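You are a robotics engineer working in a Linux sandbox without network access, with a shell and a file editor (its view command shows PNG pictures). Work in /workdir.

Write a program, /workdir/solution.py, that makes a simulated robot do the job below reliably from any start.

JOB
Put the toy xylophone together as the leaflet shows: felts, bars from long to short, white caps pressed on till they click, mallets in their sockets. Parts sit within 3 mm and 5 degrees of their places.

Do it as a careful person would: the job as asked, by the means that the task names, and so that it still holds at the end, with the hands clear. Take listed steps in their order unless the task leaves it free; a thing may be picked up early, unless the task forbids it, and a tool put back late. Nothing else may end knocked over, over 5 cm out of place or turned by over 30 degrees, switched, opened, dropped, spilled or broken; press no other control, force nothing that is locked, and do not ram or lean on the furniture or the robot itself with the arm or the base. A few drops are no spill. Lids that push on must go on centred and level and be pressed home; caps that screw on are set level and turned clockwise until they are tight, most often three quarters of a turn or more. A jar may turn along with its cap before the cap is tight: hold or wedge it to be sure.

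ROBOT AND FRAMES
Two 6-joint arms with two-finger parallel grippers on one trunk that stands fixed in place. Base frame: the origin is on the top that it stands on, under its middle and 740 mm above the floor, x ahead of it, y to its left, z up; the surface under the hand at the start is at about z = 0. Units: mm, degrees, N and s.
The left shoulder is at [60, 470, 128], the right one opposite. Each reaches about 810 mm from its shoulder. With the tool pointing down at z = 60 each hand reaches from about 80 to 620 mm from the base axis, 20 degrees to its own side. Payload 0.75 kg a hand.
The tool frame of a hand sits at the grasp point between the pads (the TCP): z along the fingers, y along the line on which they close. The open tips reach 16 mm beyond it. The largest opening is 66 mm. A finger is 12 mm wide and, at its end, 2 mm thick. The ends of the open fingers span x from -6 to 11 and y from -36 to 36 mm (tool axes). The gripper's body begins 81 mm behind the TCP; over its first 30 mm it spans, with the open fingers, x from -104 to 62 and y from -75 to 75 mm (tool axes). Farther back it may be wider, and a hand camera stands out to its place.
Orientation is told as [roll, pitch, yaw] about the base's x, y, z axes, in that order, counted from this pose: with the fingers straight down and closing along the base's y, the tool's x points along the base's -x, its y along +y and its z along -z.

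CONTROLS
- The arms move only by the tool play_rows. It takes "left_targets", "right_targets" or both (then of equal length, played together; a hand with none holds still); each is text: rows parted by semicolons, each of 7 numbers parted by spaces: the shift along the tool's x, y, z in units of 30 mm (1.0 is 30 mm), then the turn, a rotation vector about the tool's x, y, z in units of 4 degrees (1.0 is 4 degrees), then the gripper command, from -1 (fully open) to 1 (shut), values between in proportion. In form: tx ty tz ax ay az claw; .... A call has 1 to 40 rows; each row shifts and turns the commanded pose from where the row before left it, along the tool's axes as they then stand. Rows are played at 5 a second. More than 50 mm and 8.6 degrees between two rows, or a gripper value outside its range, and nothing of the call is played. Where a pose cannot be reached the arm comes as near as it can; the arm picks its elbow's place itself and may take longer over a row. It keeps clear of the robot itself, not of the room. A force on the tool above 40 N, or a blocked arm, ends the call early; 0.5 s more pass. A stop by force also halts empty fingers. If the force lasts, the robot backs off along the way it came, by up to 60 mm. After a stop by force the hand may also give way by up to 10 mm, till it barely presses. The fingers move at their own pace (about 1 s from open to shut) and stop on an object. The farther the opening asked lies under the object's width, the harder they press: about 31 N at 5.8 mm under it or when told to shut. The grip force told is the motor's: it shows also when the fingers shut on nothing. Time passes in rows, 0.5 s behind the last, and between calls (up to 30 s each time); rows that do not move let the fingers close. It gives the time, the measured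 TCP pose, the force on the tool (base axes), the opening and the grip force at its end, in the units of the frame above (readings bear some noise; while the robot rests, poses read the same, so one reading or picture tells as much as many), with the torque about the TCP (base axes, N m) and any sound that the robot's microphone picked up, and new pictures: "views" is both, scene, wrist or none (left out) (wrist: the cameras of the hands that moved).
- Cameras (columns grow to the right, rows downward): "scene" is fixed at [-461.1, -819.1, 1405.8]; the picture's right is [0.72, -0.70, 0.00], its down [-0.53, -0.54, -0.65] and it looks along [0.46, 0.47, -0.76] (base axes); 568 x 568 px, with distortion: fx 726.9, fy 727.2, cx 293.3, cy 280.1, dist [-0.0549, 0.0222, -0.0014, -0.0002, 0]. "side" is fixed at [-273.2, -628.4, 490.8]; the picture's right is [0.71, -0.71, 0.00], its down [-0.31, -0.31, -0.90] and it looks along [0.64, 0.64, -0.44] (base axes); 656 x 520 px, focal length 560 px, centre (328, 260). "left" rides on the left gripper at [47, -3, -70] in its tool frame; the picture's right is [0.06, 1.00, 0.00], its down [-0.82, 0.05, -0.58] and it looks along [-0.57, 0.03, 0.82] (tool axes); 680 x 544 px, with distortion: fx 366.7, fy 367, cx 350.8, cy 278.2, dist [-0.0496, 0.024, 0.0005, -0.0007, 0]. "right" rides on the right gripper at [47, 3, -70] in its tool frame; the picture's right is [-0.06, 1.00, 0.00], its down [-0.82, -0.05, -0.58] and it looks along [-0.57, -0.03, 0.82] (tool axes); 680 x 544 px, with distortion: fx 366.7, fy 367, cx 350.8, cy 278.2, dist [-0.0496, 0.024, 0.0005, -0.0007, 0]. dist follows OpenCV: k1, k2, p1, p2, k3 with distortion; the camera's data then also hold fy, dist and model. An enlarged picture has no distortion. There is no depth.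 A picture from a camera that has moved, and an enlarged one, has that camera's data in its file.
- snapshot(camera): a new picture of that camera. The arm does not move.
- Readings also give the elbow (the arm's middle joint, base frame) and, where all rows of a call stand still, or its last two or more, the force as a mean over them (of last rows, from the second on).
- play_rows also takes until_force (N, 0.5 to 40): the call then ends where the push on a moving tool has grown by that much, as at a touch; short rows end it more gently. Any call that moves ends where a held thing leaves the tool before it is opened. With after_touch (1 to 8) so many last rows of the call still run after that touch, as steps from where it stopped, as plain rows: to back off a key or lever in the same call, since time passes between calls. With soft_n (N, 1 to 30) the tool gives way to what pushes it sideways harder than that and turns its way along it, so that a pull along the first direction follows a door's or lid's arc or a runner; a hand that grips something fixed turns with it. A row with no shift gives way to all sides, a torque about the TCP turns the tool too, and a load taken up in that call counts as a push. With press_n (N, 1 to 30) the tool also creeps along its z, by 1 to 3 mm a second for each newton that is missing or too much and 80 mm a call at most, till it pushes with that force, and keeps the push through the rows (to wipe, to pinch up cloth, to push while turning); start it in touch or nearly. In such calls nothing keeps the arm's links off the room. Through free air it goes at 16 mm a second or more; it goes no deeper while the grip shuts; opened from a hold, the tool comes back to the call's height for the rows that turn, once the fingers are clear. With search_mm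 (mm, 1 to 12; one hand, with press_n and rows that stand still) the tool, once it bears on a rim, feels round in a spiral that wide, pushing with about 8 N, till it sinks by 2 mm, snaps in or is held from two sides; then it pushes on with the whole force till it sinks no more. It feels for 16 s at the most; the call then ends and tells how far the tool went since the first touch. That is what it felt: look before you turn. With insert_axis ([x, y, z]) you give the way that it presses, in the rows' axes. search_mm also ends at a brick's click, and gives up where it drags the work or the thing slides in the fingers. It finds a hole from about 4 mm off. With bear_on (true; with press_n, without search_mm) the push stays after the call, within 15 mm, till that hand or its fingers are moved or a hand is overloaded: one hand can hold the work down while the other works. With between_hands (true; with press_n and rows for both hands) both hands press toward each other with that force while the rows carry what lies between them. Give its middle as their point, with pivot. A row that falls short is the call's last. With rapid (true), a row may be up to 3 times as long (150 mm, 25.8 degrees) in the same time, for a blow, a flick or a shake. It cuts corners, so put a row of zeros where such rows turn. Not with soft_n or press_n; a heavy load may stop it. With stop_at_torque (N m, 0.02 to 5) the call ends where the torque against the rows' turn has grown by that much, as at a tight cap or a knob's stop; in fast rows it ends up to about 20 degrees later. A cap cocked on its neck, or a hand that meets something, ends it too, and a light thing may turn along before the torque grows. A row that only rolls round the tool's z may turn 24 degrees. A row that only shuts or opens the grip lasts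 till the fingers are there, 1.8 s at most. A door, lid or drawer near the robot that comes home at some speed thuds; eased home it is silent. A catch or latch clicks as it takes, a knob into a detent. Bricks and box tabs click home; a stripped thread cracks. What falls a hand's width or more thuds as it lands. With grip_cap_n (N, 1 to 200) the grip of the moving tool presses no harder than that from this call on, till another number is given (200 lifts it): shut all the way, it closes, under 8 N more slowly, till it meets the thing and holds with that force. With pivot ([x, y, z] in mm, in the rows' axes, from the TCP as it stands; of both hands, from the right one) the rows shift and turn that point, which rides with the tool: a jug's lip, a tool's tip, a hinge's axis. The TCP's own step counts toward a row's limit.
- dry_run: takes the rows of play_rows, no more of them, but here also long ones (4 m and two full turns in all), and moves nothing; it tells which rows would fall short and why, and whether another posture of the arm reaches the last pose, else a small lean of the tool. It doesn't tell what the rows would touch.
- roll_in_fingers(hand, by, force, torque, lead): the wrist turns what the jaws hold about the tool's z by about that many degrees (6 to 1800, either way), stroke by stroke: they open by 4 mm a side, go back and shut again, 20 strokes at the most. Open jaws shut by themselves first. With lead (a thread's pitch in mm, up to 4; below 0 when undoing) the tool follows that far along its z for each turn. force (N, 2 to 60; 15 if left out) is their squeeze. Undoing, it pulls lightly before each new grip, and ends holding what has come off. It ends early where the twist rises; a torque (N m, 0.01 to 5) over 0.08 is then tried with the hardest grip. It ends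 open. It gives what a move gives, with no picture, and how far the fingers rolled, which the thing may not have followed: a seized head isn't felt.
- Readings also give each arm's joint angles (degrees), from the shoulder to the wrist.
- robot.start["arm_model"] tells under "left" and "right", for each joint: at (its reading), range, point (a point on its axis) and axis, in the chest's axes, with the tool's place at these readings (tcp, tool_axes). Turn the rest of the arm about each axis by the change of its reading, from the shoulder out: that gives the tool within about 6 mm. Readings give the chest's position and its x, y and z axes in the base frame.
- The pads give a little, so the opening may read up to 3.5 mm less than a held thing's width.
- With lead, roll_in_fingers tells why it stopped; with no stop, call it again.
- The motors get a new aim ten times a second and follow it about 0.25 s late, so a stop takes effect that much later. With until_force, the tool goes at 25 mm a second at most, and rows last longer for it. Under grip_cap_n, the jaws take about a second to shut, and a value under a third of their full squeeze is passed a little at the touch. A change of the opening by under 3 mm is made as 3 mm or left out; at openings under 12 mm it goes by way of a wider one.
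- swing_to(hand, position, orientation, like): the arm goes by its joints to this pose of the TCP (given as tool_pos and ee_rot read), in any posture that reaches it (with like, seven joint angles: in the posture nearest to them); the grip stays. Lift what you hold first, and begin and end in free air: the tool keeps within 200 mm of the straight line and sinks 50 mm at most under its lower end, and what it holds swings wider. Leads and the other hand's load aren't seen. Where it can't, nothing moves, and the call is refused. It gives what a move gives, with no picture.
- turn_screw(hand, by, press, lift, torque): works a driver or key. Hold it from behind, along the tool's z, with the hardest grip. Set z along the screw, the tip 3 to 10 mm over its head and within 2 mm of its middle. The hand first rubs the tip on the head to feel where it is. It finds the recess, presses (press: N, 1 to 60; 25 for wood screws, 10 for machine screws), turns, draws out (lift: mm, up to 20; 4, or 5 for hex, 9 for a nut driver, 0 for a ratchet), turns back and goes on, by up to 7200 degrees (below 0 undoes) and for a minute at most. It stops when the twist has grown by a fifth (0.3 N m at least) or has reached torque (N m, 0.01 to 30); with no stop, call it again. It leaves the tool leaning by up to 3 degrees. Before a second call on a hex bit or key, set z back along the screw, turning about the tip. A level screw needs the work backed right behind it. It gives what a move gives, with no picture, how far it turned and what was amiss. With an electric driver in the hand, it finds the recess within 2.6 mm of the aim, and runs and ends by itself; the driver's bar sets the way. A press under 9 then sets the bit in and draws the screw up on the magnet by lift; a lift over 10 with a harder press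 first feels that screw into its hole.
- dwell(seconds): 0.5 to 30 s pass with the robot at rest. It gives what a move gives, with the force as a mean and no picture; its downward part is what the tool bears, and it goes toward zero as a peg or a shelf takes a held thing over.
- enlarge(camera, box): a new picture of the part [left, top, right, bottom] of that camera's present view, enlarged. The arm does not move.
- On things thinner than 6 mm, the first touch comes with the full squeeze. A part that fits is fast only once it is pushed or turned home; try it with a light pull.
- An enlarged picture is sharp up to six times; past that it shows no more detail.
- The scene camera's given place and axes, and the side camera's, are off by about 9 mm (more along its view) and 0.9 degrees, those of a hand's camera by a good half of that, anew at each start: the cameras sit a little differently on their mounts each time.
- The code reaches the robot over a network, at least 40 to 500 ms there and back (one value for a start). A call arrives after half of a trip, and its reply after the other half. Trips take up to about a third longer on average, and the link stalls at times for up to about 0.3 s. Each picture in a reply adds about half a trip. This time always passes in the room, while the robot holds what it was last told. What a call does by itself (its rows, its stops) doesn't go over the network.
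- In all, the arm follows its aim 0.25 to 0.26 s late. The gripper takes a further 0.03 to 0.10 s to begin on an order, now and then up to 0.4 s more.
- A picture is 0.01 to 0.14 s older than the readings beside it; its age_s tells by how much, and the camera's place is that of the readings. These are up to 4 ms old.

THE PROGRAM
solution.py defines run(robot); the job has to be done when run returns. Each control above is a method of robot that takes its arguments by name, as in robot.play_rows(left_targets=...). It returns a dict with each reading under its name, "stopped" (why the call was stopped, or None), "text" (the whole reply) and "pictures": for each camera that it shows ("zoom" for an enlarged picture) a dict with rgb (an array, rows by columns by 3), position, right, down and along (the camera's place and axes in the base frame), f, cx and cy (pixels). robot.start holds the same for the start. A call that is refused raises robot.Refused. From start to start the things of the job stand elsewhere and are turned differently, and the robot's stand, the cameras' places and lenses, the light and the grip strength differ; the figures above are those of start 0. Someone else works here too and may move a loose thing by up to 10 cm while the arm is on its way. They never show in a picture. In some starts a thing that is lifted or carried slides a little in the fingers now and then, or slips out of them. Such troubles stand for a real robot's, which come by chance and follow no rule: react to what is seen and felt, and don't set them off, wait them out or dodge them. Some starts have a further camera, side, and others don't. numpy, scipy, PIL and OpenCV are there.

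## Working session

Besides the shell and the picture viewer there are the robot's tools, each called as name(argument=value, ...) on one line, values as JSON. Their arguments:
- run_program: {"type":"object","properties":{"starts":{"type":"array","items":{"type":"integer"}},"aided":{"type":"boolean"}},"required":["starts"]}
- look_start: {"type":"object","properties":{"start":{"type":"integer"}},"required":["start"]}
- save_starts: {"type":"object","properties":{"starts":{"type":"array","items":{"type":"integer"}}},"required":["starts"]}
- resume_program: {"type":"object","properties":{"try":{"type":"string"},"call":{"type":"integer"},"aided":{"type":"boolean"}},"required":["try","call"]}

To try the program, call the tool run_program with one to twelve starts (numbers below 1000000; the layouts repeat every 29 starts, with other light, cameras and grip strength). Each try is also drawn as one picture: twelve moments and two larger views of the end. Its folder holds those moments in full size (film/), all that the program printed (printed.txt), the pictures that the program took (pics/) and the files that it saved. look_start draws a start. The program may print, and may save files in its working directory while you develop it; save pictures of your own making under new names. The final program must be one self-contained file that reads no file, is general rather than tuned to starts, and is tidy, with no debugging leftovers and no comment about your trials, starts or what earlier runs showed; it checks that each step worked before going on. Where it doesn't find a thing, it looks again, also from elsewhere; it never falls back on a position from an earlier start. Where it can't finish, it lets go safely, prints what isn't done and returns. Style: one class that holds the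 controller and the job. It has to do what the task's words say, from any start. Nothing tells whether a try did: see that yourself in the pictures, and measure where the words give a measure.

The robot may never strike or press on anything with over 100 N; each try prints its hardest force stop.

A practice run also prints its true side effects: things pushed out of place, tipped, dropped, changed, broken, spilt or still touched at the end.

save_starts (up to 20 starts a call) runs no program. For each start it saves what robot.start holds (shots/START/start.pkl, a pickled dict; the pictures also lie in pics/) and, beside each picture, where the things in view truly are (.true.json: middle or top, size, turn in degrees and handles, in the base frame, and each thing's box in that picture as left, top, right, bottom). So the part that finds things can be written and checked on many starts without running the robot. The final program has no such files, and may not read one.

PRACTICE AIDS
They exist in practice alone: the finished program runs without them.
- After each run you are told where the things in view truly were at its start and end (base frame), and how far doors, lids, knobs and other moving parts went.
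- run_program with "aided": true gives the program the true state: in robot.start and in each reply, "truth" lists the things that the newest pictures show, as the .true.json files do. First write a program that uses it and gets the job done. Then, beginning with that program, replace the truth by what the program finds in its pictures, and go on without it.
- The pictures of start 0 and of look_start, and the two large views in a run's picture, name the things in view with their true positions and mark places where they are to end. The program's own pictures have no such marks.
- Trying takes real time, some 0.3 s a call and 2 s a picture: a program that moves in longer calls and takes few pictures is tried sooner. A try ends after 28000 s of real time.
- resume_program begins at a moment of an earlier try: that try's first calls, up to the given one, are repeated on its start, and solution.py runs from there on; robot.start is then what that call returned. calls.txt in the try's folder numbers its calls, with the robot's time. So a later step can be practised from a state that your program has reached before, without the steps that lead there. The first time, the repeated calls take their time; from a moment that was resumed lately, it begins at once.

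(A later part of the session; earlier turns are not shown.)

```bash
cd /workdir && cat src/f_plan.py src/b_parts.py src/dev.py build.sh
```

```text
    # ------------------------------------------------------------ planning

    def carried(self, hand):
        """Balls over the hand and what it holds, in the tool's axes."""
        balls = hand_balls(round(self.opening(hand)))
        if self.held and self.held.hand == hand:
            own = self.held.part.balls
            balls = np.r_[balls, np.c_[put(self.held.at, own[:, :3]), own[:, 3]]]
        return balls

    def route(self, hand, start, goal):
        """Postures that lead from start to goal with room to spare."""
        balls, solids = self.carried(hand), self.room + self.solids()
        ends = np.minimum(*(clearance(hand, q, balls, solids) for q in (start, goal)))
        chance, detours = np.random.default_rng(0), []
        for q, back, up in product((start, (start + goal) / 2, goal), (0, 70, 160), (40, 100, 180)):
            inward = shifted(forward(hand, q), -back * np.cos(q[0]), -back * np.sin(q[0]), up)
            detours.append(backward(hand, inward))
        for wanted, nearer, count, spread in ((24, 3, 80, 0.22), (10, 6, 0, 0), (10, 6, 300, 0.45)):
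            margins = np.minimum(wanted, ends - nearer)

            def roomy(q):
                return (clearance(hand, q, balls, solids) > margins).all()

            detours += [start + (goal - start) * chance.random(6) + chance.normal((0, -0.35, 0, 0, 0, 0), spread)
                        for _ in range(count)]
            detours += [q + chance.normal(0, spread / 2, 6) for q in (start, goal) * (count // 4)]
            way = shortest_way([start, goal] + [q for q in detours if unfolded(q) and roomy(q)], roomy)
            if way:
                return way
        raise RuntimeError("there is no free way")

    def strain(self, hand, tools, opening, solids):
        """How awkward it is for the hand to work at these poses; infinite if it cannot."""
        tool = tools[0]
        if tool[2, 2] > -np.cos(72 * DEG):
            return np.inf
        postures = [backward(hand, one) for one in tools]
        play = min(map(leeway, postures))
        if play < 4 or min(q[1] for q in postures) < -45 * DEG:
            return np.inf
        span = max(norm(links(hand, q)[2] - shoulder(hand)) for q in postures)
        wrist = min(q[4] for q in postures) / DEG
        if span > 598 or wrist < 10 or np.ptp(postures, axis=0).max() > 1:
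            return np.inf
        spare = np.inf
        for q in postures:
            room = clearance(hand, q, hand_balls(opening), solids)
            if room.min() < 0:
                return np.inf
            spare = min(spare, room[1:].min())
        excess = np.array([np.arccos(min(1, -tool[2, 2])) / (28 * DEG), -2 * tool[2, 0], (span - 520) / 40,
                           (span - 582) / 6, (32 - wrist) / 8, (14 - play) / 3.5])
        return (excess.clip(0) ** 2).sum() + 18 / (1 + spare)

    def viewpoints(self, hand, at, length, distance, count):
        """Poses that look at a thing of about this half length, from postures as unlike as can be."""
        chance, solids, choices = self.chance, self.room + self.solids(), []
        for _ in range(600):
            turn = rot(*chance.normal(0, 0.35, 2), 0) @ rot(z=chance.uniform(-np.pi, np.pi)) @ DOWN
            target = put(at, (chance.uniform(-length, length), 0, 30))
            tool = pose(turn, target - turn @ (-20, 0, distance + chance.uniform(-30, 30)))
            if tool[0, 3] > 40 and tool[2, 3] > 150:
                if self.strain(hand, [tool, shifted(tool, 25, z=-25)], 66, solids) < 6:
                    choices.append((backward(hand, tool) * (2, 2, 2, 2, 2, 1), tool))
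        chosen = choices[:1]
        while 0 < len(chosen) < min(count, len(choices)):
            chosen.append(max(choices, key=lambda one: min(norm(one[0] - q) for q, _ in chosen)))
        return [tool for _, tool in sorted(chosen, key=lambda one: one[0][5])]

    def access(self, hand, part, at, grip, solids, picking):
        """The least strain, and the tool's pose, with which this grip reaches the part at this pose.

        A flat part can be picked up with the tool tilted across it: it turns to the pads as they close.
        """
        best, yielding = (np.inf, None), picking and part.kind in ("bar", "felt")
        for tilt, turn in product((0, 6, -6, 11, -11) if yielding else (0,), part.turns):
            tool = at @ turn @ pose(rot(x=tilt * DEG), (0, 0, abs(tilt) / 18)) @ grip
            askew = 300 * tool[2, 1] ** 2 + abs(tilt) / 2
            if abs(tool[2, 1]) < (0.55 if yielding else 0.14) and askew < best[0]:
                far = tool @ flat(z=-LOOK_BACK) if picking else shifted(tool, z=part.entry + HOVER + 20)
                tools = [shifted(tool, z=1.5), shifted(tool, z=HOVER), far]
                cost = self.strain(hand, tools, part.width + (GAPE if picking else 8), solids)
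                best = min(best, (cost + askew, tool), key=lambda one: one[0])
        return best

    def plan(self, part):
        """The next carry of a part: hand, pose to grip it, and where to put it (None for its seat)."""
        for wall in self.walls:     # a wall stands some way behind whatever lies on the table
            wall[0, 3] += max(0, 26 - gaps(put(part.at, part.balls[:, :3]), [wall]).min())
        solids = self.room + self.solids(part)
        picks, places = ([Item(hand=hand, grip=grip, tool=tool, cost=cost + dislike(part, hand, grip))
                          for hand, grip in product(HANDS, part.grasps)
                          for cost, tool in [self.access(hand, part, at, grip, solids, picking)]]
                         for picking, at in ((True, part.at), (False, self.seat(part))))
        cost, pick = min(((a.cost + b.cost, a) for a, b in zip(picks, places)), key=lambda one: one[0])
        best = Item(cost=cost, hand=pick.hand, grip=pick.grip, tool=pick.tool, stop=None)
        picks, places = (sorted((way for way in ways if way.cost < np.inf), key=lambda way: way.cost)[:count]
                         for ways, count in ((picks, 5), (places, 14 if overturned(part) else 5)))
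        if picks and places and cost > picks[0].cost + places[0].cost + 9:
            best = self.relay(part, picks, places, solids, best)
        if best.cost == np.inf:
            part.lost = True
            raise RuntimeError("neither hand can bring it to its place")
        return best

    def relay(self, part, picks, places, solids, best):
        """Looks for a stop at which a change of grip or hand is easier than the best plan so far.

        As a last resort it takes one from which a further stop is needed.
        """
        def cost_at(stop, way, picking):
            return way.cost + self.access(way.hand, part, stop, way.grip, solids, picking)[0]

        enough = picks[0].cost + places[0].cost + (17.5 if part.kind == "mallet" else 10)
        for stop in self.stops(part, solids, 60 if best.cost < np.inf else 400):
            first, pick = min(((cost_at(stop, way, False) + 7, way) for way in picks), key=lambda one: one[0])
            if first + places[0].cost < best.cost:
                cost = first + min(80, *(cost_at(stop, way, True) for way in places))
                if cost < best.cost:
                    best = Item(cost=cost, hand=pick.hand, grip=pick.grip, tool=pick.tool, stop=stop)
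            if best.cost < enough:
                break
        return best

    def crowded(self, part, at):
        """Whether bars that go on before a part would overhang the fingers' way to it at this pose."""
        before = [other for other in takewhile(lambda one: one is not part, self.parts) if other.kind == "bar"]
        solids = [placed(self.seat(other), faces) for other in before for faces in other.shape.solids]
        return bool(solids) and gaps(np.array([(*at[:2, 3], 40)]), solids).min() < part.width / 2 + 20

    def stops(self, part, solids, count):
        """Free places on the table where the part can wait for another grip, the handiest first."""
        chance, rests = np.random.default_rng(len(part.failed)), part.rests if overturned(part) else part.rests[:1]
        xs, ys, yaws = chance.uniform((50, -330, -np.pi), (480, 330, np.pi), (30000, 3)).T
        points = np.c_[xs, ys][:, None] + np.c_[np.cos(yaws), np.sin(yaws)][:, None] * part.balls[:, :1]
        cells = np.int32((points - AREA[0]) / CELL).clip(0)
        room = (self.open_table[cells[..., 1], cells[..., 0]] - part.balls[:, 3]).min(1)
        order = np.argsort(np.hypot(xs - 170, 1.5 * ys) + 8 * (24 - room).clip(0) + chance.exponential(250, len(xs)))
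        for index in order[room[order] > 8]:
            at = flat(xs[index], ys[index], yaw=yaws[index]) @ rests[index % len(rests)]
            spare = gaps(put(at, part.balls[:, :3]), solids[1:]).min(1) - part.balls[:, 3]
            if spare.min() > 10 and not self.crowded(part, at):
                count -= 1
                yield at
            if not count:
                return


# ---------------------------------------------------------------- the kit

# The frame's x runs from the wide end to the sockets; the caps go on the taller row of pins.
PINS = np.array([[(38 * i - 147, side * (48 - 2.15 * i)) for i in range(8)] for side in (-1, 1)])
PIN_TOPS = (55.0, 49.0)
SOCKETS = ((159, -24), (159, 24))
HEAD = (84, 0, 0)       # the middle of a mallet's head, in the mallet's axes
PLATE_TOP, RAIL_TOP, SOCKET_TOP = 12.3, 29.8, 44.5
BARS = dict(red=170.0, orange=160.4, yellow=151.4, green=147.1,
            teal=138.9, blue=131.1, purple=123.8, pink=120.2)

# The tool's axes when it points down, and the middle of the finger tips in them.
DOWN = np.diag([-1.0, 1, -1])
TIP = np.array([3.3, 0, 16.5])

# Colours as logarithms against the table top: brightness, red over green, green over blue.
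COLOURS = dict(table=(0, 0, 0), wood=(0.3, 0.02, 0.19), white=(0.72, -0.19, -0.19), dark=(-1, -0.22, -0.25),
               felt=(-0.24, -0.55, 0.04), red=(-0.18, 0.82, -0.14), orange=(0.05, 0.43, 0.58),
               yellow=(0.2, -0.03, 1.05), green=(0.06, -0.65, 0.24), teal=(0.06, -1.0, -0.26),
               blue=(0.1, -0.4, -0.75), purple=(0.08, 0.18, -0.85), pink=(0.43, 0.34, -0.52))


def rail(row):
    """The middle of a row of pins, on the table, with x along the row."""
    run = PINS[row, -1] - PINS[row, 0]
    return flat(*PINS[row].mean(0), yaw=np.arctan2(run[1], run[0]))


def frame_shape():
    bends = [circle(10, 0, (x, side * y))[:, :2] for x, y in ((-164, 55.2), (164, 36.4)) for side in (-1, 1)]
    outline = np.concatenate(bends)
    pieces = [prism(outline[ConvexHull(outline).vertices], 0, PLATE_TOP)]
    for row, top in enumerate(PIN_TOPS):
        beam = block(299.4, 18, RAIL_TOP - PLATE_TOP, (0, 0.6))
        pieces.append(moved(shifted(rail(row), z=(RAIL_TOP + PLATE_TOP) / 2), beam))
        pin = joined(lathe([(RAIL_TOP, 2.5), (top - 3, 2.5), (top, 1.3)]), rim(circle(1.3, top), 3.0))
        pieces += [moved(flat(*place), pin) for place in PINS[row]]
    for place in SOCKETS:
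        pieces += [lathe([(PLATE_TOP, 11), (SOCKET_TOP, 11)], place),
                   rim(circle(11, SOCKET_TOP, place), 0.5), rim(circle(5.6, SOCKET_TOP, place), 2.0)]
    return joined(*pieces)


def thing(name, kind, shape, height, patches, **more):
    """Patches [colour, from, to, half width] tell how it looks from above, lying along x."""
    return Item(name=name, kind=kind, shape=shape, height=height, patches=patches,
                at=None, level=9.0, lost=True, stuck=False, done=False, failed=[], missed=[], **more)


def frame():
    return thing("frame", "frame", frame_shape(), 0.0, [("wood", -174, 174, 56)])


def leaflet():
    """It stands on its lower edge, along x, and leans back toward y."""
    sheet = moved(pose(rot(x=60 * DEG), (0, -4, 2)) @ flat(y=148.5), block(420, 297, 0.5))
    return thing("leaflet", "leaflet", sheet, 0.0, [("white", -210, 210, 6)])


def grasp(along, depth, lean):
    """The tool in a part's axes, closing along y, with the finger tips at [along, 0, depth]."""
    return pose(rot(y=lean * DEG) @ DOWN, (along, 0, depth)) @ pose(place=-TIP)


def dislike(part, hand, grip):
    """What speaks against a grip: it is off the middle, aslant on a cap, or like one that has failed."""
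    alike = sum(hand == way.hand and norm(grip[:3, 2] - way.grip[:3, 2]) < 0.2 for way in part.failed)
    aside = put(grip, TIP)[0] / (90 if part.kind == "felt" else 30)
    aslant = np.arctan2(norm(grip[:2, 2]), -grip[2, 2]) * (part.kind == "cap")
    return aside ** 2 + 2.7 * aslant ** 2 + 1.5 * alike


def spine(low, high, radius):
    """Balls [x, y, z, radius] that cover a long part."""
    return np.array([(x, 0, 0, radius) for x in np.linspace(low, high, int((high - low) / 12) + 2)])


# A part has a seat in the frame's axes, meets its pins or socket an entry's height above that,
# looks the same after any of its turns, and can be put down in any of its rests.

def felt(row):
    shape = pierced(292, 16, 5, (np.arange(8) - 3.5) * norm(PINS[0, 1] - PINS[0, 0]), 3.65)
    return thing(f"felt {row + 1}", "felt", shape, 12.5, [("felt", -146, 146, 8)], width=16,
                 seat=shifted(rail(row), z=RAIL_TOP + 2.5), entry=PIN_TOPS[row] - RAIL_TOP, lead=(0, 0, 0),
                 turns=[flat(), flat(yaw=np.pi)], rests=[flat(z=2.5)], balls=spine(-140, 140, 8),
                 grasps=[grasp(along, -1.2 + abs(lean) / 13, lean) for along in range(-60, 61, 30)
                         for lean in (-35, -25, -12, 0, 12, 25, 35)])


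def bar(index):
    colour, length = list(BARS.items())[index]
    return thing(f"{colour} bar", "bar", pierced(length, 24, 10, PINS[:, index, 1], 3.5), 5.0,
                 [(colour, -length / 2, length / 2, 12)], width=24,
                 seat=flat(PINS[0, index, 0], 0, RAIL_TOP + 10, np.pi / 2), entry=PIN_TOPS[0] - RAIL_TOP - 5,
                 lead=(0, 0, 0), turns=[flat(), flat(yaw=np.pi)], rests=[flat(z=5)],
                 balls=spine(8 - length / 2, length / 2 - 8, 12),
                 grasps=[grasp(along, -1.2 + abs(lean) / 16, lean) for along in (-6, -36, 24)
                         for lean in range(-50, 51, 10)] + [grasp(along, 0, 0) for along in (-54, -20, 10, 44)])


def cap(index):
    shape = lathe([(-7, 6.87), (5.5, 6.87), (6.55, 6.4), (7, 5.4)])
    return thing(f"cap {index + 1}", "cap", shape, 7.0, [("white", -7, 7, 7)], width=14,
                 seat=flat(*PINS[0, index], 53), entry=PIN_TOPS[0] - 46, lead=(0, 0, -7),
                 turns=[flat(yaw=yaw * DEG) for yaw in range(0, 360, 15)],
                 rests=[pose(rot(y=tilt * DEG), (0, 0, 7)) for tilt in (0, 90, 180)],
                 balls=np.array([(0, 0, 0, 10.0)]),
                 grasps=[grasp(0, -0.5, lean) for lean in (*range(-60, 61, 15), -90, 90, -135, 135, -150, 150, 180)]
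                 + [pose(rot(x=roll * DEG)) @ grasp(0, 0, 0) for roll in (-90, 90)])


def mallet(index):
    """It lies along x, with the head toward +x and its origin 57 mm from the shaft's end."""
    lying = pose(rot(y=90 * DEG))
    shaft = lathe([(-57, 4.3), (-56, 5), (40, 5), (73, 5)])
    head = lathe([(73, 7), (77.5, 11), (88, 11), (93, 7.5), (95, 1)])
    head.solids = lathe([(75, 8.5), (92, 8.5)]).solids
    return thing(f"mallet {index + 1}", "mallet", moved(lying, joined(shaft, head)), 15.0,
                 [("wood", -57, 73, 5), ("red", 73, 95, 11)], width=10, head=moved(lying, head),
                 seat=pose(rot(y=-90 * DEG), (*SOCKETS[index], 70)), entry=SOCKET_TOP - 13,
                 lead=(-57, 0, 0), turns=[pose(rot(x=roll * DEG)) for roll in range(0, 360, 15)],
                 rests=[pose(rot(y=-2.6 * DEG), (0, 0, 7.6))], balls=np.r_[spine(-53, 70, 6), [(84, 0, 0, 14)]],
                 grasps=[flat(yaw=np.pi) @ grasp(0, -3.5, -lean) for lean in (12, 20, 28)])


# ======================================================================== dev only
import pickle, time, traceback, sys
np.set_printoptions(precision=1, suppress=True, linewidth=200)
_fit = fit
LOG = open('log.txt', 'w', buffering=1)
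def log(*a): print(*a, file=LOG)
def fit(view, shape, guess, spread, others=(), rounds=NEAR):
    r = _fit(view, shape, guess, spread, others, rounds)
    if hasattr(view, 'n') and not getattr(view, 'quiet', 0):
        d = untwist(inv(guess) @ r.at); sd = np.sqrt(np.diag(r.spread))
        log('   fit', view.n, 'frame' if len(shape.solids) > 9 else 'part ', len(rounds), 'share %.2f n %d' % (r.share, r.count), 'd', d[:3] / DEG, d[3:], 'sd', np.array2string(np.r_[sd[:3] / DEG, sd[3:]], precision=2))
        view.fits.append((shape, r.at, list(others), r.share, guess, spread))
    return r
class Dev(Assembler):
    calls = 0; pics = 0; last = None; trace = None
    def act(self, control, **a):
        self.calls += 1
        try: Assembler.act(self, control, **a)
        finally:
            r = self.reading; extra = {k: v for k, v in r.items() if v and k != 'stops so far' and not k.startswith(('left_', 'right_', 'chest')) and k not in ('t', 'text', 'pictures', 'truth') and 'joints allow' not in k}
            if extra: log('   EXTRA', self.calls, extra)
            if control != 'swing_to':
                h = self.working or 'left'; log('   %d %s' % (self.calls, control), 'w', r[h + '_grip_width'], 'F', r[h + '_force'], self.tool(h)[:3, 3])
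            if self.trace is not None: self.trace.append((self.tool(a['hand']), self.aim, self.joints(a['hand']), r[a['hand'] + '_force']))
    aim = None
    def swing(self, hand, q): self.aim = np.clip(q, LOWEST, HIGHEST); Assembler.swing(self, hand, q)
    def flush(self):
        v = self.last
        if v is not None:
            d = {k: x for k, x in vars(v).items() if k not in ('soft', 'lab', 'rgb', 'free')}; d['usual'] = self.usual_tone.get(v.hand); d['errors'] = self.errors[v.hand]
            pickle.dump({k: [(vars(f[0]),) + f[1:] for f in x] if k == 'fits' else x for k, x in d.items()}, open('p%03d.pkl' % v.n, 'wb')); cv2.imwrite('p%03d.png' % v.n, v.rgb[:, :, ::-1]); del v.rgb
        self.last = None
    def look(self, hand):
        self.flush(); self.calls += 1; self.pics += 1
        snap = self.robot.snapshot; got = []
        class Tap:
            def snapshot(_, **k): got.append(snap(**k)); return got[0]
        robot, self.robot = self.robot, Tap()
        try: v = Assembler.look(self, hand)
        finally: self.robot = robot
        v.rgb = np.asarray(got[0]['pictures'][hand]['rgb']); v.n = self.pics; v.fits = []; v.quiet = self.open_table is None; self.last = v
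        return v
    def glide(self, hand, goal, lead, entry=0.0, *a, **k):
        self.trace = []
        try: return Assembler.glide(self, hand, goal, lead, entry, *a, **k)
        finally:
            T, self.trace = self.trace, None
            E = np.array([put(t[0], lead) - put(goal, lead) for t in T]); C = np.array([put(forward(hand, t[1] + self.errors[hand][:6]), lead) - put(goal, lead) for t in T])
            if len(T):
                i = np.argmin(abs(E[:, 2] - entry)); ang = Rotation.from_matrix(T[i][0][:3, :3] @ goal[:3, :3].T).as_rotvec() / DEG
                log('   glide', hand, goal[:3, 3], 'entry %.0f end %.1f' % (entry, E[-1, 2]), 'miss', E[i, :2], 'ang', np.array2string(ang, precision=2), 'q', T[i][2] / DEG)
                log('      z ', E[:, 2]); log('      lag', E[:, 2] - C[:, 2]); log('      xy', norm(E[:, :2])); log('      Fz', np.array([t[3][2] for t in T]))
                pickle.dump((hand, goal, entry, lead, self.errors[hand], T), open('g%04d.pkl' % self.calls, 'wb'))
    def plan(self, part):
        w = Assembler.plan(self, part); log('  plan', part.name, w.hand, 'cost %.1f lean %.0f' % (w.cost, np.arccos(-w.tool[2, 2]) / DEG), 'at', part.at[:3, 3], 'stop', None if w.stop is None else w.stop[:3, 3]); return w
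    def calibrate(self, sights, views):
        n = len(sights); Assembler.calibrate(self, sights, views)
        log('calib', n, len(sights), self.frame.at[:2, 3], '%.2f' % (heading(self.frame.at) / DEG), *[np.r_[e[:9] / DEG, e[9:]] for e in self.errors.values()])
    def check(self, hand, part):
        try: Assembler.check(self, hand, part)
        finally: log('  check', part.name, not part.lost, self.clicked)
    def guarded(self, f, part):
        try: return f(self, part)
        except RuntimeError as e: log('TROUBLE', part.name, 'call', self.calls, 'pic', self.pics, e); self.save('t%04d' % self.calls); raise
    def advance(self, part): return self.guarded(Assembler.advance, part)
    def search(self, part): return self.guarded(Assembler.search, part)
    def make_room(self, part): log('  make_room', part.name); return self.guarded(Assembler.make_room, part)
    def recover(self):
        log('  recover', bool(self.held), self.opening(self.working), self.tool(self.working)[:3, 3])
        try: Assembler.recover(self)
        except RuntimeError as e: log('TROUBLE in recover', 'call', self.calls, 'pic', self.pics, e); raise
    def pick_out(self, part, views, *a):
        for v in views: v.quiet = 1
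        r = Assembler.pick_out(self, part, views, *a); log('  pick_out', part.name, [v.n for v in views], r, None if part.at is None else (part.at[:3, 3], part.at[2, :3]))
        if r: views[-1].fits.append((part.shape, part.at, [], 0, None, None))
        return r
    def straighten(self, part): return self.guarded(Assembler.straighten, part)
    def see_head(self, view, part, seen):
        view.quiet = 1; r = Assembler.see_head(self, view, part, seen); view.quiet = 0
        at = shifted(seen @ part.seat, *seen[:3, :3] @ r); f = fit(view, part.head, at, doubt(at, at, .1, .5), rounds=WIDE[3:])
        log('  head', part.name, view.hand, view.n, r, 'share %.2f' % f.share); return r
    def topple(self, part): log('  topple', part.name); Assembler.topple(self, part)
    def push_home(self, part): log('  push_home', part.name); Assembler.push_home(self, part)
    def save(self, name):
        self.flush(); pickle.dump({k: v for k, v in vars(self).items() if k not in ('robot', 'reading')}, open(name + '.pkl', 'wb'))
    def persist(self, step, part):
        i = [p is part for p in self.parts].index(True)
        if part.done and step != self.straighten: return True
        if i >= STOP: raise SystemExit
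        self.save(('s%02d' if step == self.advance else 'm%02d') % i); log('PART', i, part.name, 'call', self.calls, 't', self.reading['t'], time.strftime('%X'))
        return Assembler.persist(self, step, part)
    def survey(self):
        if RESUME:
            d = pickle.load(open('/workdir/runs/' + RESUME + '.pkl', 'rb')); fresh = self.parts; vars(self).update(d)
            for p, f in zip(self.parts, fresh): vars(p).update({k: v for k, v in vars(f).items() if k not in ('at', 'done', 'lost', 'stuck', 'failed', 'missed')})
            self.frame.lost = False; self.screens = own_body() + [self.room[-4]]; self.room = bounds() + own_body() + self.room[-4:]; self.walls = self.room[-3:]
            for p in self.parts + [self.frame]: vars(p).setdefault('stuck', 0); vars(p).setdefault('failed', []); vars(p).setdefault('missed', [])
            return
        Assembler.survey(self); self.save('sur'); log('survey', [(p.name, 'LOST' * p.lost, None if p.at is None else p.at[:2, 3].round()) for p in self.parts], self.room[-3][0, 3], self.room[-2][0, 3])
def print(*a, file=LOG): __builtins__['print'](*a, file=file) if isinstance(__builtins__, dict) else __builtins__.print(*a, file=file)
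def run(robot):
    job = Dev(robot)
    try: job.work()
    except SystemExit: pass
    except Exception: log(traceback.format_exc())
    job.save('send'); log('END call', job.calls, 'done', sum(p.done for p in job.parts)); print('done', sum(p.done for p in job.parts), file=sys.stdout)
#!/bin/bash
# build.sh [STOP [RESUME [extra.py]]]   |   build.sh final
cd /workdir
if [ "$1" = final ]; then cat src/[a-h]_*.py > solution.py
else (cat src/[a-h]_*.py; echo; echo "STOP=${1:-99}; RESUME='$2'"; cat src/dev.py $3) > solution.py; fi
python -m py_compile solution.py
```

```bash
cd /workdir && cat src/d_vision.py; ls runs | tail -30; cat runs/*_start158/printed.txt | cut -c1-200 | head -60
```

```text
# ---------------------------------------------------------------- vision

CELL = 2.0
# Rounds of an edge fit: how far to search (pixels), and the ever tighter tolerances.
WIDE = ((30, (16, 11)), (16, (8, 5)), (8, (3, 2)), (4, (1.2, 0.8)))
NEAR = WIDE[1:]


def project(view, points):
    """Pixels of points that are given in the camera's axes."""
    x, y = (points[:, :2] / np.maximum(points[:, 2:], 1e-3)).T
    k1, k2, p1, p2 = view.dist[:4]
    square = np.minimum(x * x + y * y, 3)
    scale = 1 + k1 * square + k2 * square ** 2
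    bent = np.c_[x * scale + 2 * p1 * x * y + p2 * (square + 2 * x * x),
                 y * scale + 2 * p2 * x * y + p1 * (square + 2 * y * y)]
    return bent * view.focal + view.centre


def in_sight(view, points):
    """Which points (in the camera's axes) lie in the picture and not behind a finger."""
    pixels = np.clip(project(view, points), 0, np.array(view.free.shape[::-1]) - 1).astype(int)
    return (points[:, 2] > 20) & view.free[pixels[:, 1], pixels[:, 0]]


def free_pixels(view, mount):
    free = np.zeros(view.soft.shape[:2], np.uint8)
    free[4:-4, 4:-4] = 1
    for side in (-1, 1):
        finger = put(inv(mount), finger_corners(view.opening, side, 0.7))
        finger[:, 2] = finger[:, 2].clip(8)
        cv2.fillConvexPoly(free, cv2.convexHull(project(view, finger).astype(np.int32)), 0)
    return free > 0


def tones(colours):
    red, green, blue = np.log(np.float32(colours) + 8).T
    return np.c_[(red + green + blue) / 3, red - green, green - blue]


def tones_at(view, points):
    """The tones, against the table's, of points that are given in the camera's axes."""
    columns, rows = project(view, points).round().astype(int).T
    return tones(view.soft[rows, columns]) - view.table


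def table_tone(view, usual):
    """The table's tone in this picture; the exposure changes from one picture to the next."""
    tone = tones(view.soft[view.free][::7])
    tone = tone[(norm(tone[:, 1:] - usual[1:]) < 0.1) & (abs(tone[:, 0] - usual[0]) < 0.6)]
    return np.median(tone, 0) if len(tone) > 500 else usual


def outline_points(view, shape, at, others):
    """Points on the shape's visible edges and silhouettes, and the edges' directions there."""
    to_camera = inv(view.eye) @ at
    lines = [shape.edges]
    for points, weight in shape.rounds:
        points = points[put(to_camera, points)[:, 2] > 20]
        if len(points) > 2:
            local = put(to_camera, points)
            ring = cv2.convexHull(np.float32(local[:, :2] / local[:, 2:]), returnPoints=False)[:, 0]
            lines.append(rim(points[ring], weight).edges)
    lines = np.concatenate(lines)
    begin, run = lines[:, :3], lines[:, 3:6] - lines[:, :3]
    depth = np.maximum(put(to_camera, begin + run / 2)[:, 2], 80)
    marks = np.r_[0, np.cumsum(norm(run) * view.focal[0] / depth * lines[:, 6])]
    where = np.interp(np.arange(1, marks[-1], min(4, max(1.5, marks[-1] / 600))), marks, np.arange(len(marks)))
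    index = np.minimum(where.astype(int), len(lines) - 1)
    points, along = begin[index] + run[index] * (where - index)[:, None], unit(run[index])
    keep = np.flatnonzero(in_sight(view, put(to_camera, points)))
    solids = shape.solids + [placed(inv(at), faces) for faces in others]
    keep = keep[~hidden(inv(to_camera)[:3, 3], points[keep], solids)]
    return points[keep], along[keep]


def edges_near(view, pixels, across, reach):
    """Offsets and strengths of the best edges on a line across each pixel."""
    steps = np.arange(-reach - 1, reach + 1.01, 0.5)
    line = pixels[:, None] + steps[:, None] * across[:, None]
    aside = (across[:, ::-1] * (-1, 1))[:, None]
    left, middle, right = (cv2.remap(view.lab, np.float32(line + side * aside), None, cv2.INTER_LINEAR,
                                     borderMode=cv2.BORDER_REPLICATE) / np.float32(64) for side in (-1, 0, 1))
    mean = (left + middle + right) / 3
    slope = norm(mean[:, 2:] - mean[:, :-2])
    before, here, after = slope[:, :-2], slope[:, 1:-1], slope[:, 2:]
    peaks = np.where((here >= before) & (here > after) & (here > 0.75 * norm(left - right)[:, 2:-2]), here, 0)
    fine = np.clip(0.25 * (before - after) / np.minimum(before - 2 * here + after, -1e-6), -0.5, 0.5)
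    best = np.argsort(-peaks, 1)[:, :3 if reach < 10 else 5]
    strength = np.take_along_axis(peaks, best, 1)
    return (steps[2:-2][best] + np.take_along_axis(fine, best, 1),
            strength ** 2 / (strength ** 2 + 9) * (strength > 0.8))


def fit(view, shape, guess, spread, others=(), rounds=NEAR):
    """Moves a shape from its guessed pose onto the edges in a picture.

    Gives the pose, its covariance, the share of the outline that matched and how much of it did.
    """
    at, prior = guess, np.linalg.inv(spread)
    for reach, tolerances in rounds:
        points, along = outline_points(view, shape, at, others)
        if len(points) < 12:
            return Item(at=guess, spread=spread, share=0.0, count=0)
        to_camera = inv(view.eye) @ at
        pixels = project(view, put(to_camera, points))
        across = unit(project(view, put(to_camera, points + 0.1 * along)) - pixels)[:, ::-1] * (-1, 1)
        offsets, strengths = edges_near(view, pixels, across, reach)
        for tolerance in np.repeat(tolerances, 2):
            to_camera = inv(view.eye) @ at
            local = put(to_camera, points)
            misses = offsets - ((project(view, local) - pixels) * across).sum(1)[:, None]
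            weights = strengths * np.exp(-0.5 * (misses / tolerance) ** 2)
            weights /= weights.sum(1, keepdims=True) + 0.15
            pull = np.c_[across, -(across * local[:, :2]).sum(1) / local[:, 2]] * view.focal[0] / local[:, 2:]
            pull = pull @ to_camera[:3, :3]
            slopes = np.c_[np.cross(points, pull), pull] / tolerance / 2.5
            known = slopes.T @ (slopes * weights.sum(1)[:, None]) + prior
            push = slopes.T @ (weights * misses).sum(1) / tolerance / 2.5 - prior @ untwist(inv(guess) @ at)
            at = at @ twist(np.linalg.solve(known, push))
    matched = weights.sum()
    return Item(at=at, eye=view.eye, spread=np.linalg.inv(known), share=matched / len(points), count=matched)


def chart(views, low, high, solids=(), level=9.0):
    """The table from above, each cell from the nearest view: its colours, and where it is bare."""
    xs, ys = np.meshgrid(np.arange(low[0], high[0], CELL), np.arange(low[1], high[1], CELL))
    cells = np.c_[xs.ravel(), ys.ravel(), np.full(xs.size, level)]
    nearest, tone = np.full(xs.size, 900.0), np.zeros((xs.size, 3), np.float32)
    for view in views:
        local = put(inv(view.eye), cells)
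        better = np.flatnonzero((norm(local) < nearest) & in_sight(view, local))
        better = better[~hidden(view.eye[:3, 3], cells[better], list(solids))]
        nearest[better], tone[better] = norm(local[better]), tones_at(view, local[better])
    seen, smooth = nearest < 900, cv2.blur(tone.reshape(xs.shape + (3,)), (3, 3))
    bare = (norm(smooth[..., 1:]) < 0.085) & (abs(smooth[..., 0]) < 0.7) & seen.reshape(xs.shape)
    shade, weight = (cv2.GaussianBlur(np.float32(layer), (0, 0), 10) for layer in (smooth[..., 0] * bare, bare))
    tone[:, 0] -= (shade / (weight + 0.03)).ravel()
    likes = {colour: np.float32(np.where(seen, like, 0.2)).reshape(xs.shape)
             for colour, like in likeness(tone).items()}
    return Item(low=np.array(low), level=level, likes=likes, bare=bare)


def likeness(tone):
    """How much each tone looks like each colour; a sheen pales a colour toward white."""
    white = np.float32(COLOURS["white"][1:])
    hues, odds = tone[:, 1:] - white, {}
    for colour, (brightness, *hue) in COLOURS.items():
        hue = np.float32(hue) - white
        depth = np.clip(hues @ hue / (hue @ hue + 1e-6), *((0.65, 1.3) if norm(hue) > 0.45 else (0.95, 1.05)))
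        apart = norm(hues - depth[:, None] * hue) / (0.05 + 0.07 * norm(hue))
        odds[colour] = np.exp(-0.5 * (apart ** 2 + ((tone[:, 0] - brightness) / 0.25) ** 2))
    total = sum(odds.values()) + 0.004
    return {colour: own / total for colour, own in odds.items()}


def matches(plan, part, count, least=0.2):
    """The poses at which the part's colours best fit a chart, with their scores."""
    half = int(max(max(abs(low), abs(high), wide) for _, low, high, wide in part.patches) / CELL * 1.1) + 7
    xs, ys = np.meshgrid(*[np.arange(-half, half + 1) * CELL] * 2)
    likes = [plan.likes[patch[0]] for patch in part.patches]
    yaws = [0] if part.kind == "cap" else np.arange(0, 360 if part.kind in ("mallet", "frame") else 180, 3) * DEG
    best, turns = np.full(likes[0].shape, -1, np.float32), np.zeros(likes[0].shape)
    for yaw in yaws:
        x, y = xs * np.cos(yaw) + ys * np.sin(yaw), ys * np.cos(yaw) - xs * np.sin(yaw)
        score = 1
        for like, (_, low, high, wide) in zip(likes, part.patches):
            out = np.maximum(np.maximum(low - x, x - high), abs(y) - wide)
            inner, ring = out <= 0, (out > 3) & (out <= 11)
            kernel = np.float32(inner / inner.sum() - ring / ring.sum())
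            score = np.minimum(score, cv2.filter2D(like, -1, kernel, borderType=cv2.BORDER_REPLICATE))
        if part.kind == "cap" and plan.level < PLATE_TOP:
            around = cv2.filter2D(plan.likes["table"], -1, np.float32(ring / ring.sum()))
            score = np.minimum(score, np.minimum(1.3 * around, cv2.erode(likes[0], np.ones((2, 2)))))
        turns[score > best] = yaw
        best = np.maximum(best, score)
    found = []
    while len(found) < count and best.max() > least:
        row, column = np.unravel_index(best.argmax(), best.shape)
        place = plan.low + CELL * np.array([column, row])
        at = flat(*place, part.height + plan.level - part.level, turns[row, column])
        found.append(Item(at=at, score=best.max()))
        low, high = min(patch[1] for patch in part.patches), max(patch[2] for patch in part.patches)
        claim = put(at, corners((1.6 * low - 8, 1.6 * high + 8), (-18, 18), (0,)))[:, :2]
        cv2.fillConvexPoly(best, cv2.convexHull(np.int32((claim - plan.low) / CELL)), -1)
    return found


def coloured(view, part, at):
    """How well the part's colours show where it is said to be, from 0 to 1."""
    shares = []
    for colour, low, high, wide in part.patches:
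        spots = corners(np.linspace(low + 4, high - 4, 15), (-0.6 * wide, 0.6 * wide), (min(wide / 3, 2.5),))
        local = put(inv(view.eye) @ at, spots)
        local = local[in_sight(view, local)]
        if len(local) > 5:
            shares.append(likeness(tones_at(view, local))[colour].mean())
    return min(shares, default=0.0)


def pinned(view, part, guess, spread, others=(), rounds=WIDE):
    """The best fit from a guess; a frame is also tried the other way round and a pin further."""
    found = fit(view, part.shape, guess, spread, others, rounds)
    if part.kind == "frame" and rounds is WIDE:
        turned = fit(view, part.shape, guess @ flat(yaw=np.pi), spread, others, rounds)
        found = turned if turned.share > found.share + 0.03 else found
        slid = max((fit(view, part.shape, found.at @ flat(step), spread, others) for step in (-38, 38)),
                   key=lambda item: item.share)
        found = slid if slid.share > found.share + 0.03 else found
    return found


def best_views(views, part, at, others, count=3):
    """The views that show most of a part's outline at this pose."""
    return sorted(views, key=lambda view: -len(outline_points(view, part.shape, at, others)[0]))[:count]


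def true_caps(views, part, found, others):
    """Scores white spots by how well they show a cap's outline; gives them with the best first."""
    for match in found:
        spread = doubt(match.at, match.at, 1, (5, 5, 1))
        shares = [fit(view, part.shape, match.at, spread, others).share
                  for view in best_views(views, part, match.at, others)]
        match.score *= np.mean(sorted(shares)[-2:])
    return sorted(found, key=lambda match: -match.score)


def postures(part, at):
    """The ways in which a part that shows at this pose may be lying."""
    if part.kind == "cap":
        ways = [at] + [at @ flat(yaw=yaw * DEG) @ pose(rot(y=90 * DEG)) for yaw in range(0, 360, 30)]
        return [shifted(way, z=up) for way in ways for up in ((0,) if at[2, 3] < PLATE_TOP else (-3, 7))]
    if part.kind == "frame":
        return [at]
    ways = [at, shifted(at, z=-8), shifted(at, z=8)] + [at @ pose(rot(y=slope * DEG)) for slope in (-12, 12)]
    return ways + [shifted(at, z=7) @ pose(rot(x=roll * DEG)) for roll in (-20, 20, 90) if part.kind == "bar"]


def tipped(part, at):
    """Whether a bar or a cap lies on its side at this pose."""
    return part.kind in ("bar", "cap") and abs(at[2, 2]) < 0.6


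def overturned(part):
    return part.kind == "cap" and part.at[2, 2] < 0.6


def hole_shows(fits, end):
    """Above 0 if this end (1 or -1) of a fitted cap is darker in its middle than to both sides of it."""
    contrasts = []
    spots = circle(1, 7 * end, count=6)[:, None] + np.r_[circle(4.2, 0, count=16), np.zeros((1, 3))]
    for view, found in fits:
        to_camera = inv(view.eye) @ found.at
        local = put(to_camera, spots.reshape(-1, 3))
        if -end * to_camera[:3, 2] @ unit(to_camera[:3, 3]) > 0.35 and in_sight(view, local).all():
            shades = tones_at(view, local)[:, 0].reshape(len(spots), -1)
            sides = np.percentile(np.minimum(shades[:, :8], shades[:, 8:16]), 65, axis=1)
            contrasts.append((sides - shades[:, 16]).max() - 0.04)
    return np.mean(contrasts or [0])


def agreed(views, part, guess, others):
    """Fits a part in one view after the other; gives how well they all agree, and its pose."""
    upright = flat(*guess[:3, 3])
    turns, shifts = dict(frame=((0.5, 0.5, 5), (10, 10, 2)), cap=((1, 1, 12), (7, 7, 3))).get(
        part.kind, ((9, 9, 5), (9, 9, 7)))
    at, spread, rounds, fits = guess, doubt(guess, upright, turns, shifts), WIDE, []
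    for view in views:
        found = pinned(view, part, at, spread, others, rounds)
        if found.count > 0:
            at, rounds, spread = found.at, NEAR, found.spread + doubt(found.at, upright, 0.4, 1.5)
            fits.append((view, found))
    if not fits or min(found.share for _, found in fits) < LOCKED - 0.15:
        return 0.0, None
    if part.kind != "frame" and max(coloured(view, part, at) for view in views) < 0.3:
        return 0.0, None
    if part.kind == "cap" and hole_shows(fits, 1) > hole_shows(fits, -1):
        at = at @ pose(rot(y=np.pi))
    return sum((found.share - LOCKED) * found.count for _, found in fits), at


def calibrated(sights, start):
    """Joint offsets and camera mounts of both arms, and the frame's place, from views of the frame."""
    scale = np.r_[np.tile(np.r_[np.array([1.5, 0.6, 0.6, 3, 3, 3, 0.5, 0.5, 0.5]) * DEG, 4, 4, 8], 2), 50, 50, 0.3]
    whiten = [np.linalg.inv(np.linalg.cholesky(found.spread + doubt(found.at, found.eye, 0.12, 0.6)))
              for _, found in sights]
    seen = [inv(found.at) @ found.eye for _, found in sights]

    def unpack(values):
        values = values * scale
        errors = {hand: values[12 * i:12 * i + 12] for i, hand in enumerate(HANDS)}
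        return errors, start @ flat(values[24], values[25], 0, values[26])

    def misses(values):
        errors, place = unpack(values)
        return [weight @ untwist(eye @ inv(true_eye(view, errors[view.hand])) @ place)
                for (view, _), eye, weight in zip(sights, seen, whiten)]

    best = least_squares(lambda values: np.concatenate(misses(values) + [values]), np.zeros(27))
    best = least_squares(lambda values: np.concatenate([miss / np.sqrt(1 + norm(miss) / 4) for miss in misses(values)]
                                                       + [values]), best.x)
    return (*unpack(best.x), norm(np.array(misses(best.x))))


def true_eye(view, errors):
    return forward(view.hand, view.q + errors[:6]) @ view.mount @ twist(errors[6:])
041_start99
042_start99
043_start138
043_start139
043_start140
043_start141
043_start142
043_start143
044_start144
044_start145
044_start146
044_start147
044_start148
044_start149
045_start135
046_start135
047_start135
048_start95
049_start150
049_start151
049_start152
049_start153
049_start154
049_start155
050_start156
050_start157
050_start158
050_start159
050_start160
050_start161
yellow bar: the fingers do not get down to it
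yellow bar: it is not where it was
cap 2: it is not seen in its place
cap 2: it is not where it was
cap 2: it is not where it was
cap 2: the cap 2 is nowhere to be seen
cap 2: the cap 2 is nowhere to be seen
cap 2: the cap 2 is nowhere to be seen
cap 2: the cap 2 is nowhere to be seen
cap 2: the cap 2 is nowhere to be seen
Not done: cap 2, cap 3, cap 4, cap 5, cap 6, cap 7, cap 8, mallet 1, mallet 2
```

```bash
cd /workdir && cat dv.py vw.py ed.py | head -90; for d in runs/03*_start* runs/04[0-2]*; do echo -n "$d:$(ls $d/p*.pkl 2>/dev/null | wc -l) "; done; nproc; df -h . | tail -1
```

```text
import glob,json,pickle,time
exec(''.join(open(f).read() for f in sorted(glob.glob('/workdir/src/[a-g]_*.py'))))
np.set_printoptions(precision=2,suppress=True,linewidth=160)
def truth(n): return json.load(open(glob.glob(f'/workdir/shots/{n%29}/pics/*scene.true.json')[0]))['things']
def tpose(t,z=None): return flat(*t['centre'][:2],t['centre'][2] if z is None else z,t['yaw']*DEG)
def loadview(f):
    d=pickle.load(open(f+'.pkl','rb')); c=d['cam']; h=d['hand']; r=d['read']; rgb=cv2.imread(f+'.png')[:,:,::-1].copy()
    T=pose(Rotation.from_euler('xyz',r[h+'_ee_rot'],degrees=True).as_matrix()@DOWN,r[h+'_tool_pos'])
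    U,_,V=np.linalg.svd(np.array([c['right'],c['down'],c['along']]).T); eye=pose(U@V,c['position'])
    v=Item(hand=h,rgb=rgb,eye=eye,read=eye,mount=inv(T)@eye,q=backward(h,T),focal=np.array([c['f'],c.get('fy',c['f'])]),centre=np.array([c['cx'],c['cy']])-.5,dist=np.array(c.get('dist',[0]*5)),opening=r[h+'_grip_width'])
    prep(v); v.free=free_pixels(v,v.mount); return v
def survey(n):
    V={h:[loadview(f'/workdir/runs/016_start{n}/{h}{k}') for k in range(7)] for h in HANDS}
    for h,vs in V.items():
        t=np.median(np.concatenate([tones(v.soft[:150:3,::3].reshape(-1,3)) for v in vs]),0)
        for v in vs: v.table=table_tone(v,t)
    return V
def show(plan):
    t=plan.tone+np.float32([4.55,.25,.28]); g=t[...,0]-(t[...,1]-t[...,2])/3
    return np.uint8(np.clip(np.exp(np.dstack([g-t[...,2],g,g+t[...,1]]))-8,0,255)*plan.seen[...,None])
def overlay(v,items,sc=1):
    im=cv2.resize(v.rgb[:,:,::-1],None,fx=sc,fy=sc,interpolation=cv2.INTER_CUBIC).copy()
    for shape,at,others in items:
        P,_=outline_points(v,shape,at,others)
        for x,y in (project(v,put(inv(v.eye)@at,P))+.5)*sc-.5: im[int(round(y)),int(round(x))]=(255,255,0)
    return im
def calsurvey(n):
    E,at=pickle.load(open('/workdir/cal16.pkl','rb'))[n]; V=survey(n); A=V['left']+V['right']
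    for v in A: v.eye=true_eye(v,E[v.hand]); v.free=free_pixels(v,v.mount@twist(E[v.hand][6:]))
    return A,at
NS=(0,1,2,3,5,8,12,14,16,20,24,26)
def job(f):
    import re
    class R: start=pickle.load(open('/workdir/shots/0/start.pkl','rb'))
    J=Assembler(R); fresh=J.parts; vars(J).update(pickle.load(open(f,'rb')))
    for p,g in zip(J.parts,fresh): vars(p).update({k:v for k,v in vars(g).items() if k not in('at','done','lost','stuck','failed','missed') or not hasattr(p,k)})
    J.screens=own_body()+[J.room[-4]]; J.room=bounds()+own_body()+J.room[-4:]; J.walls=J.room[-3:]; return J
def prep(v): v.soft=cv2.GaussianBlur(v.rgb,(0,0),.8); v.lab=np.int16(cv2.GaussianBlur(cv2.cvtColor(np.float32(v.rgb)/255,cv2.COLOR_RGB2Lab),(0,0),.7)*64)
import sys
from dv import *
def pv(f):
    d=pickle.load(open(f+'.pkl','rb')); v=Item(**d); v.rgb=cv2.imread(f+'.png')[:,:,::-1].copy(); prep(v); v.free=free_pixels(v,v.mount@twist(v.errors[6:]))
    if v.usual is not None: v.table=table_tone(v,v.usual)
    v.fits=[(Item(**f[0]),)+f[1:] for f in v.fits]; return v
def resurvey(run):
    J=job(f'runs/{run}/s00.pkl'); V=[]
    first=int(__import__('re').search(r'fit (\d+)',open(f'runs/{run}/log.txt').read())[1])
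    for n in range(1,first):
        v=pv(f'runs/{run}/p%03d'%n); V.append(J.settle(v))
    return J,V
if __name__=='__main__':
    # vw.py scale cols run:pic[:x0,y0,x1,y1] ...
    sc=float(sys.argv[1]); cols=int(sys.argv[2]); ims=[]
    for a in sys.argv[3:]:
        a=a.split(':'); v=pv(glob.glob(f'runs/{a[0]}')[0]+'/p%03d'%int(a[1])); best={}
        for f in v.fits:
            k=len(f[0].solids)
            if k not in best or f[3]>best[k][3]: best[k]=f
        im=overlay(v,[f[:3] for f in best.values()],sc)
        if len(a)>2: x0,y0,x1,y1=[int(int(t)*sc) for t in a[2].split(',')]; im=im[y0:y1,x0:x1].copy()
        cv2.putText(im,':'.join(a[:2])+' '+' '.join('%.2f'%f[3] for f in best.values()),(4,im.shape[0]-6),0,.45,(255,255,255)); ims.append(im)
    while len(ims)%cols: ims.append(ims[0]*0)
    cv2.imwrite('v/m.png',np.vstack([np.hstack(ims[i:i+cols]) for i in range(0,len(ims),cols)]))
def sub(f,*pairs):
    f='/workdir/src/'+[n for n in __import__('os').listdir('/workdir/src') if n.startswith(f)][0]; s=open(f).read()
    for a,b in zip(pairs[::2],pairs[1::2]):
        assert s.count(a)==1,(f,s.count(a),a[:60]); s=s.replace(a,b)
    open(f,'w').write(s)
def method(f,name,new):
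    import re
    f='/workdir/src/'+[n for n in __import__('os').listdir('/workdir/src') if n.startswith(f)][0]; s=open(f).read()
    m=re.search(r'^( *)def '+name+r'\(',s,re.M); ind=m.group(1); e=re.compile(r'\n\n+(?= {0,%d}\S)'%len(ind)).search(s,m.end())
    s=s[:m.start()]+new.strip('\n')+(s[e.start():] if e else '\n'); open(f,'w').write(s)
runs/030_start46:239 runs/030_start47:199 runs/030_start48:192 runs/030_start51:86 runs/031_start47:12 runs/032_start48:13 runs/033_start51:11 runs/034_start75:130 runs/034_start76:101 runs/034_start77:124 runs/034_start80:130 runs/034_start81:125 runs/034_start83:127 runs/035_start76:4 runs/036_start105:129 runs/036_start85:124 runs/036_start86:123 runs/036_start92:139 runs/036_start95:129 runs/036_start98:124 runs/037_start103:129 runs/037_start107:150 runs/037_start87:120 runs/037_start88:126 runs/037_start90:124 runs/037_start99:121 runs/038_start107:125 runs/038_start120:131 runs/038_start122:133 runs/038_start123:133 runs/038_start125:135 runs/038_start126:128 runs/039_start129:213 runs/039_start130:124 runs/039_start131:122 runs/039_start133:123 runs/039_start135:126 runs/039_start137:122 runs/040_start129:26 runs/041_start103:245 runs/041_start131:189 runs/041_start133:222 runs/041_start137:628 runs/041_start87:498 runs/041_start99:268 runs/042_start99:20 2
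/dev/vda        252G   11G   71G  13% /
```

```bash
cd /workdir && cat src/a_geometry.py | sed -n 1,166p; ls runs/050_start158 | head; ls runs/050_start158/pics | head -5; cat runs/050_start158/pics/076*.json
```

```text
"""Puts the toy xylophone together: felts, bars from long to short, caps, mallets.

The hand cameras survey the table and calibrate both arms on the frame. Every part is then
looked at closely, gripped, measured in the hand against the frame, lowered onto its place
and checked there. Lengths are in mm, angles in radians, poses are 4 x 4 matrices.
"""
import heapq
from contextlib import suppress
from functools import lru_cache
from itertools import product, takewhile
from types import SimpleNamespace as Item

import cv2
import numpy as np
from scipy.optimize import least_squares
from scipy.spatial import ConvexHull
from scipy.spatial.transform import Rotation

DEG = np.pi / 180


# ---------------------------------------------------------------- poses

def pose(turn=np.eye(3), place=(0, 0, 0)):
    result = np.eye(4)
    result[:3, :3] = turn
    result[:3, 3] = place
    return result


def rot(x=0.0, y=0.0, z=0.0):
    return cv2.Rodrigues(np.array([x, y, z], float))[0]


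def flat(x=0.0, y=0.0, z=0.0, yaw=0.0):
    return pose(rot(z=yaw), (x, y, z))


def inv(at):
    return pose(at[:3, :3].T, -at[:3, :3].T @ at[:3, 3])


def put(at, points):
    return np.asarray(points, float) @ at[:3, :3].T + at[:3, 3]


def twist(step):
    return pose(rot(*step[:3]), step[3:])


def untwist(at):
    return np.r_[Rotation.from_matrix(at[:3, :3]).as_rotvec(), at[:3, 3]]


def shifted(at, x=0.0, y=0.0, z=0.0):
    return pose(at[:3, :3], at[:3, 3] + (x, y, z))


def heading(at):
    return np.arctan2(at[1, 0], at[0, 0])


def norm(vectors):
    return np.linalg.norm(vectors, axis=-1)


def unit(vectors):
    return vectors / np.maximum(norm(vectors), 1e-12)[..., None]


# ---------------------------------------------------------------- shapes

def solid(points):
    """The faces [normal, offset] of the points' convex hull; inside, all of them give < 0."""
    return np.unique(ConvexHull(points).equations.round(6) + 0.0, axis=0)


def placed(at, faces):
    normals = faces[:, :3] @ at[:3, :3].T
    return np.c_[normals, faces[:, 3] - normals @ at[:3, 3]]


def corners(*ranges):
    return np.array(list(product(*ranges)), float)


def circle(radius, z, centre=(0, 0), count=32):
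    angles = np.arange(count) * 2 * np.pi / count
    return np.c_[centre + radius * np.c_[np.cos(angles), np.sin(angles)], np.full(count, z)]


def rim(points, weight=1.0):
    """A closed line of sharp edges, as a shape."""
    edges = np.c_[points, np.roll(points, -1, 0), np.full(len(points), weight)]
    return Item(edges=edges, rounds=[], solids=[])


def joined(*shapes):
    """A shape has sharp edges [from, to, weight], round bodies and convex solids."""
    return Item(edges=np.concatenate([shape.edges for shape in shapes]),
                rounds=[body for shape in shapes for body in shape.rounds],
                solids=[body for shape in shapes for body in shape.solids])


def moved(at, shape, weight=1.0):
    edges = shape.edges
    return Item(edges=np.c_[put(at, edges[:, :3]), put(at, edges[:, 3:6]), edges[:, 6] * weight],
                rounds=[(put(at, points), own * weight) for points, own in shape.rounds],
                solids=[placed(at, faces) for faces in shape.solids])


def prism(outline, bottom, top, weights=(0.5, 1.0)):
    low, high = (np.c_[outline, np.full(len(outline), z)] for z in (bottom, top))
    shape = joined(rim(low, weights[0]), rim(high, weights[1]))
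    shape.solids = [solid(np.r_[low, high])]
    return shape


def block(length, width, height, weights=(0.5, 1.0)):
    outline = np.array([(-1, -1), (1, -1), (1, 1), (-1, 1)]) * (length / 2, width / 2)
    return prism(outline, -height / 2, height / 2, weights)


def lathe(profile, centre=(0, 0)):
    """A convex body turned about z from its profile of (z, radius)."""
    fine = np.concatenate([circle(radius, z, centre) for z, radius in profile])
    core = [circle(radius, z, centre, 8) for z, radius in (profile[0], profile[-1])]
    return Item(edges=np.zeros((0, 7)), rounds=[(fine, 1.0)], solids=[solid(np.concatenate(core))])


def pierced(length, width, height, holes, radius):
    rims = [rim(circle(radius, height / 2, (x, 0)), 2.0) for x in holes]
    return joined(block(length, width, height), *rims)


def stacked(solids):
    return np.concatenate(solids), np.cumsum([0] + [len(faces) for faces in solids[:-1]])


def gaps(points, solids):
    """How far at least each point is from each solid."""
    faces, firsts = stacked(solids)
    return np.maximum.reduceat(points @ faces[:, :3].T + faces[:, 3], firsts, axis=1)


def hidden(eye, points, solids):
    """Which of the points a solid hides from the eye."""
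    if not solids or not len(points):
        return np.zeros(len(points), bool)
    if len(points) > 8000:
        return np.concatenate([hidden(eye, some, solids) for some in np.array_split(points, len(points) // 4000)])
    faces, firsts = stacked(solids)
    slope = (points - eye) @ faces[:, :3].T
    cut = -(0.15 + faces[:, 3] + faces[:, :3] @ eye) / np.where(abs(slope) < 1e-9, 1e-9, slope)
    enter = np.maximum.reduceat(np.where(slope < 0, cut, 0), firsts, axis=1)
    leave = np.minimum.reduceat(np.where(slope >= 0, cut, 1), firsts, axis=1)
    return (np.maximum(enter, 0) < np.minimum(leave, 1)).any(1)


def doubt(at, about, turns, shifts):
    """Covariance, in the axes of a pose, from turns (degrees) and shifts about another pose."""
    link = inv(at) @ about
    turn, lever = link[:3, :3], np.cross(link[:3, 3], link[:3, :3].T).T
    spread = np.block([[turn, np.zeros((3, 3))], [lever, turn]]) * np.r_[np.ones(3) * turns * DEG,
                                                                        np.ones(3) * shifts]
    return spread @ spread.T
calls.txt
film
film.png
pics
printed.txt
solution.py
000_left.json
000_left.png
000_right.json
000_right.png
000_scene.json
{"position": [574.6, 296.7, 336.9], "right": [0.3767, -0.8864, -0.269], "down": [-0.8802, -0.433, 0.1942], "along": [-0.2886, 0.1636, -0.9434], "f": 366.7, "cx": 350.8, "cy": 278.2, "fy": 367.0, "dist": [-0.0496, 0.024, 0.0005, -0.0007, 0], "model": "radial", "age_s": 0.102}
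```

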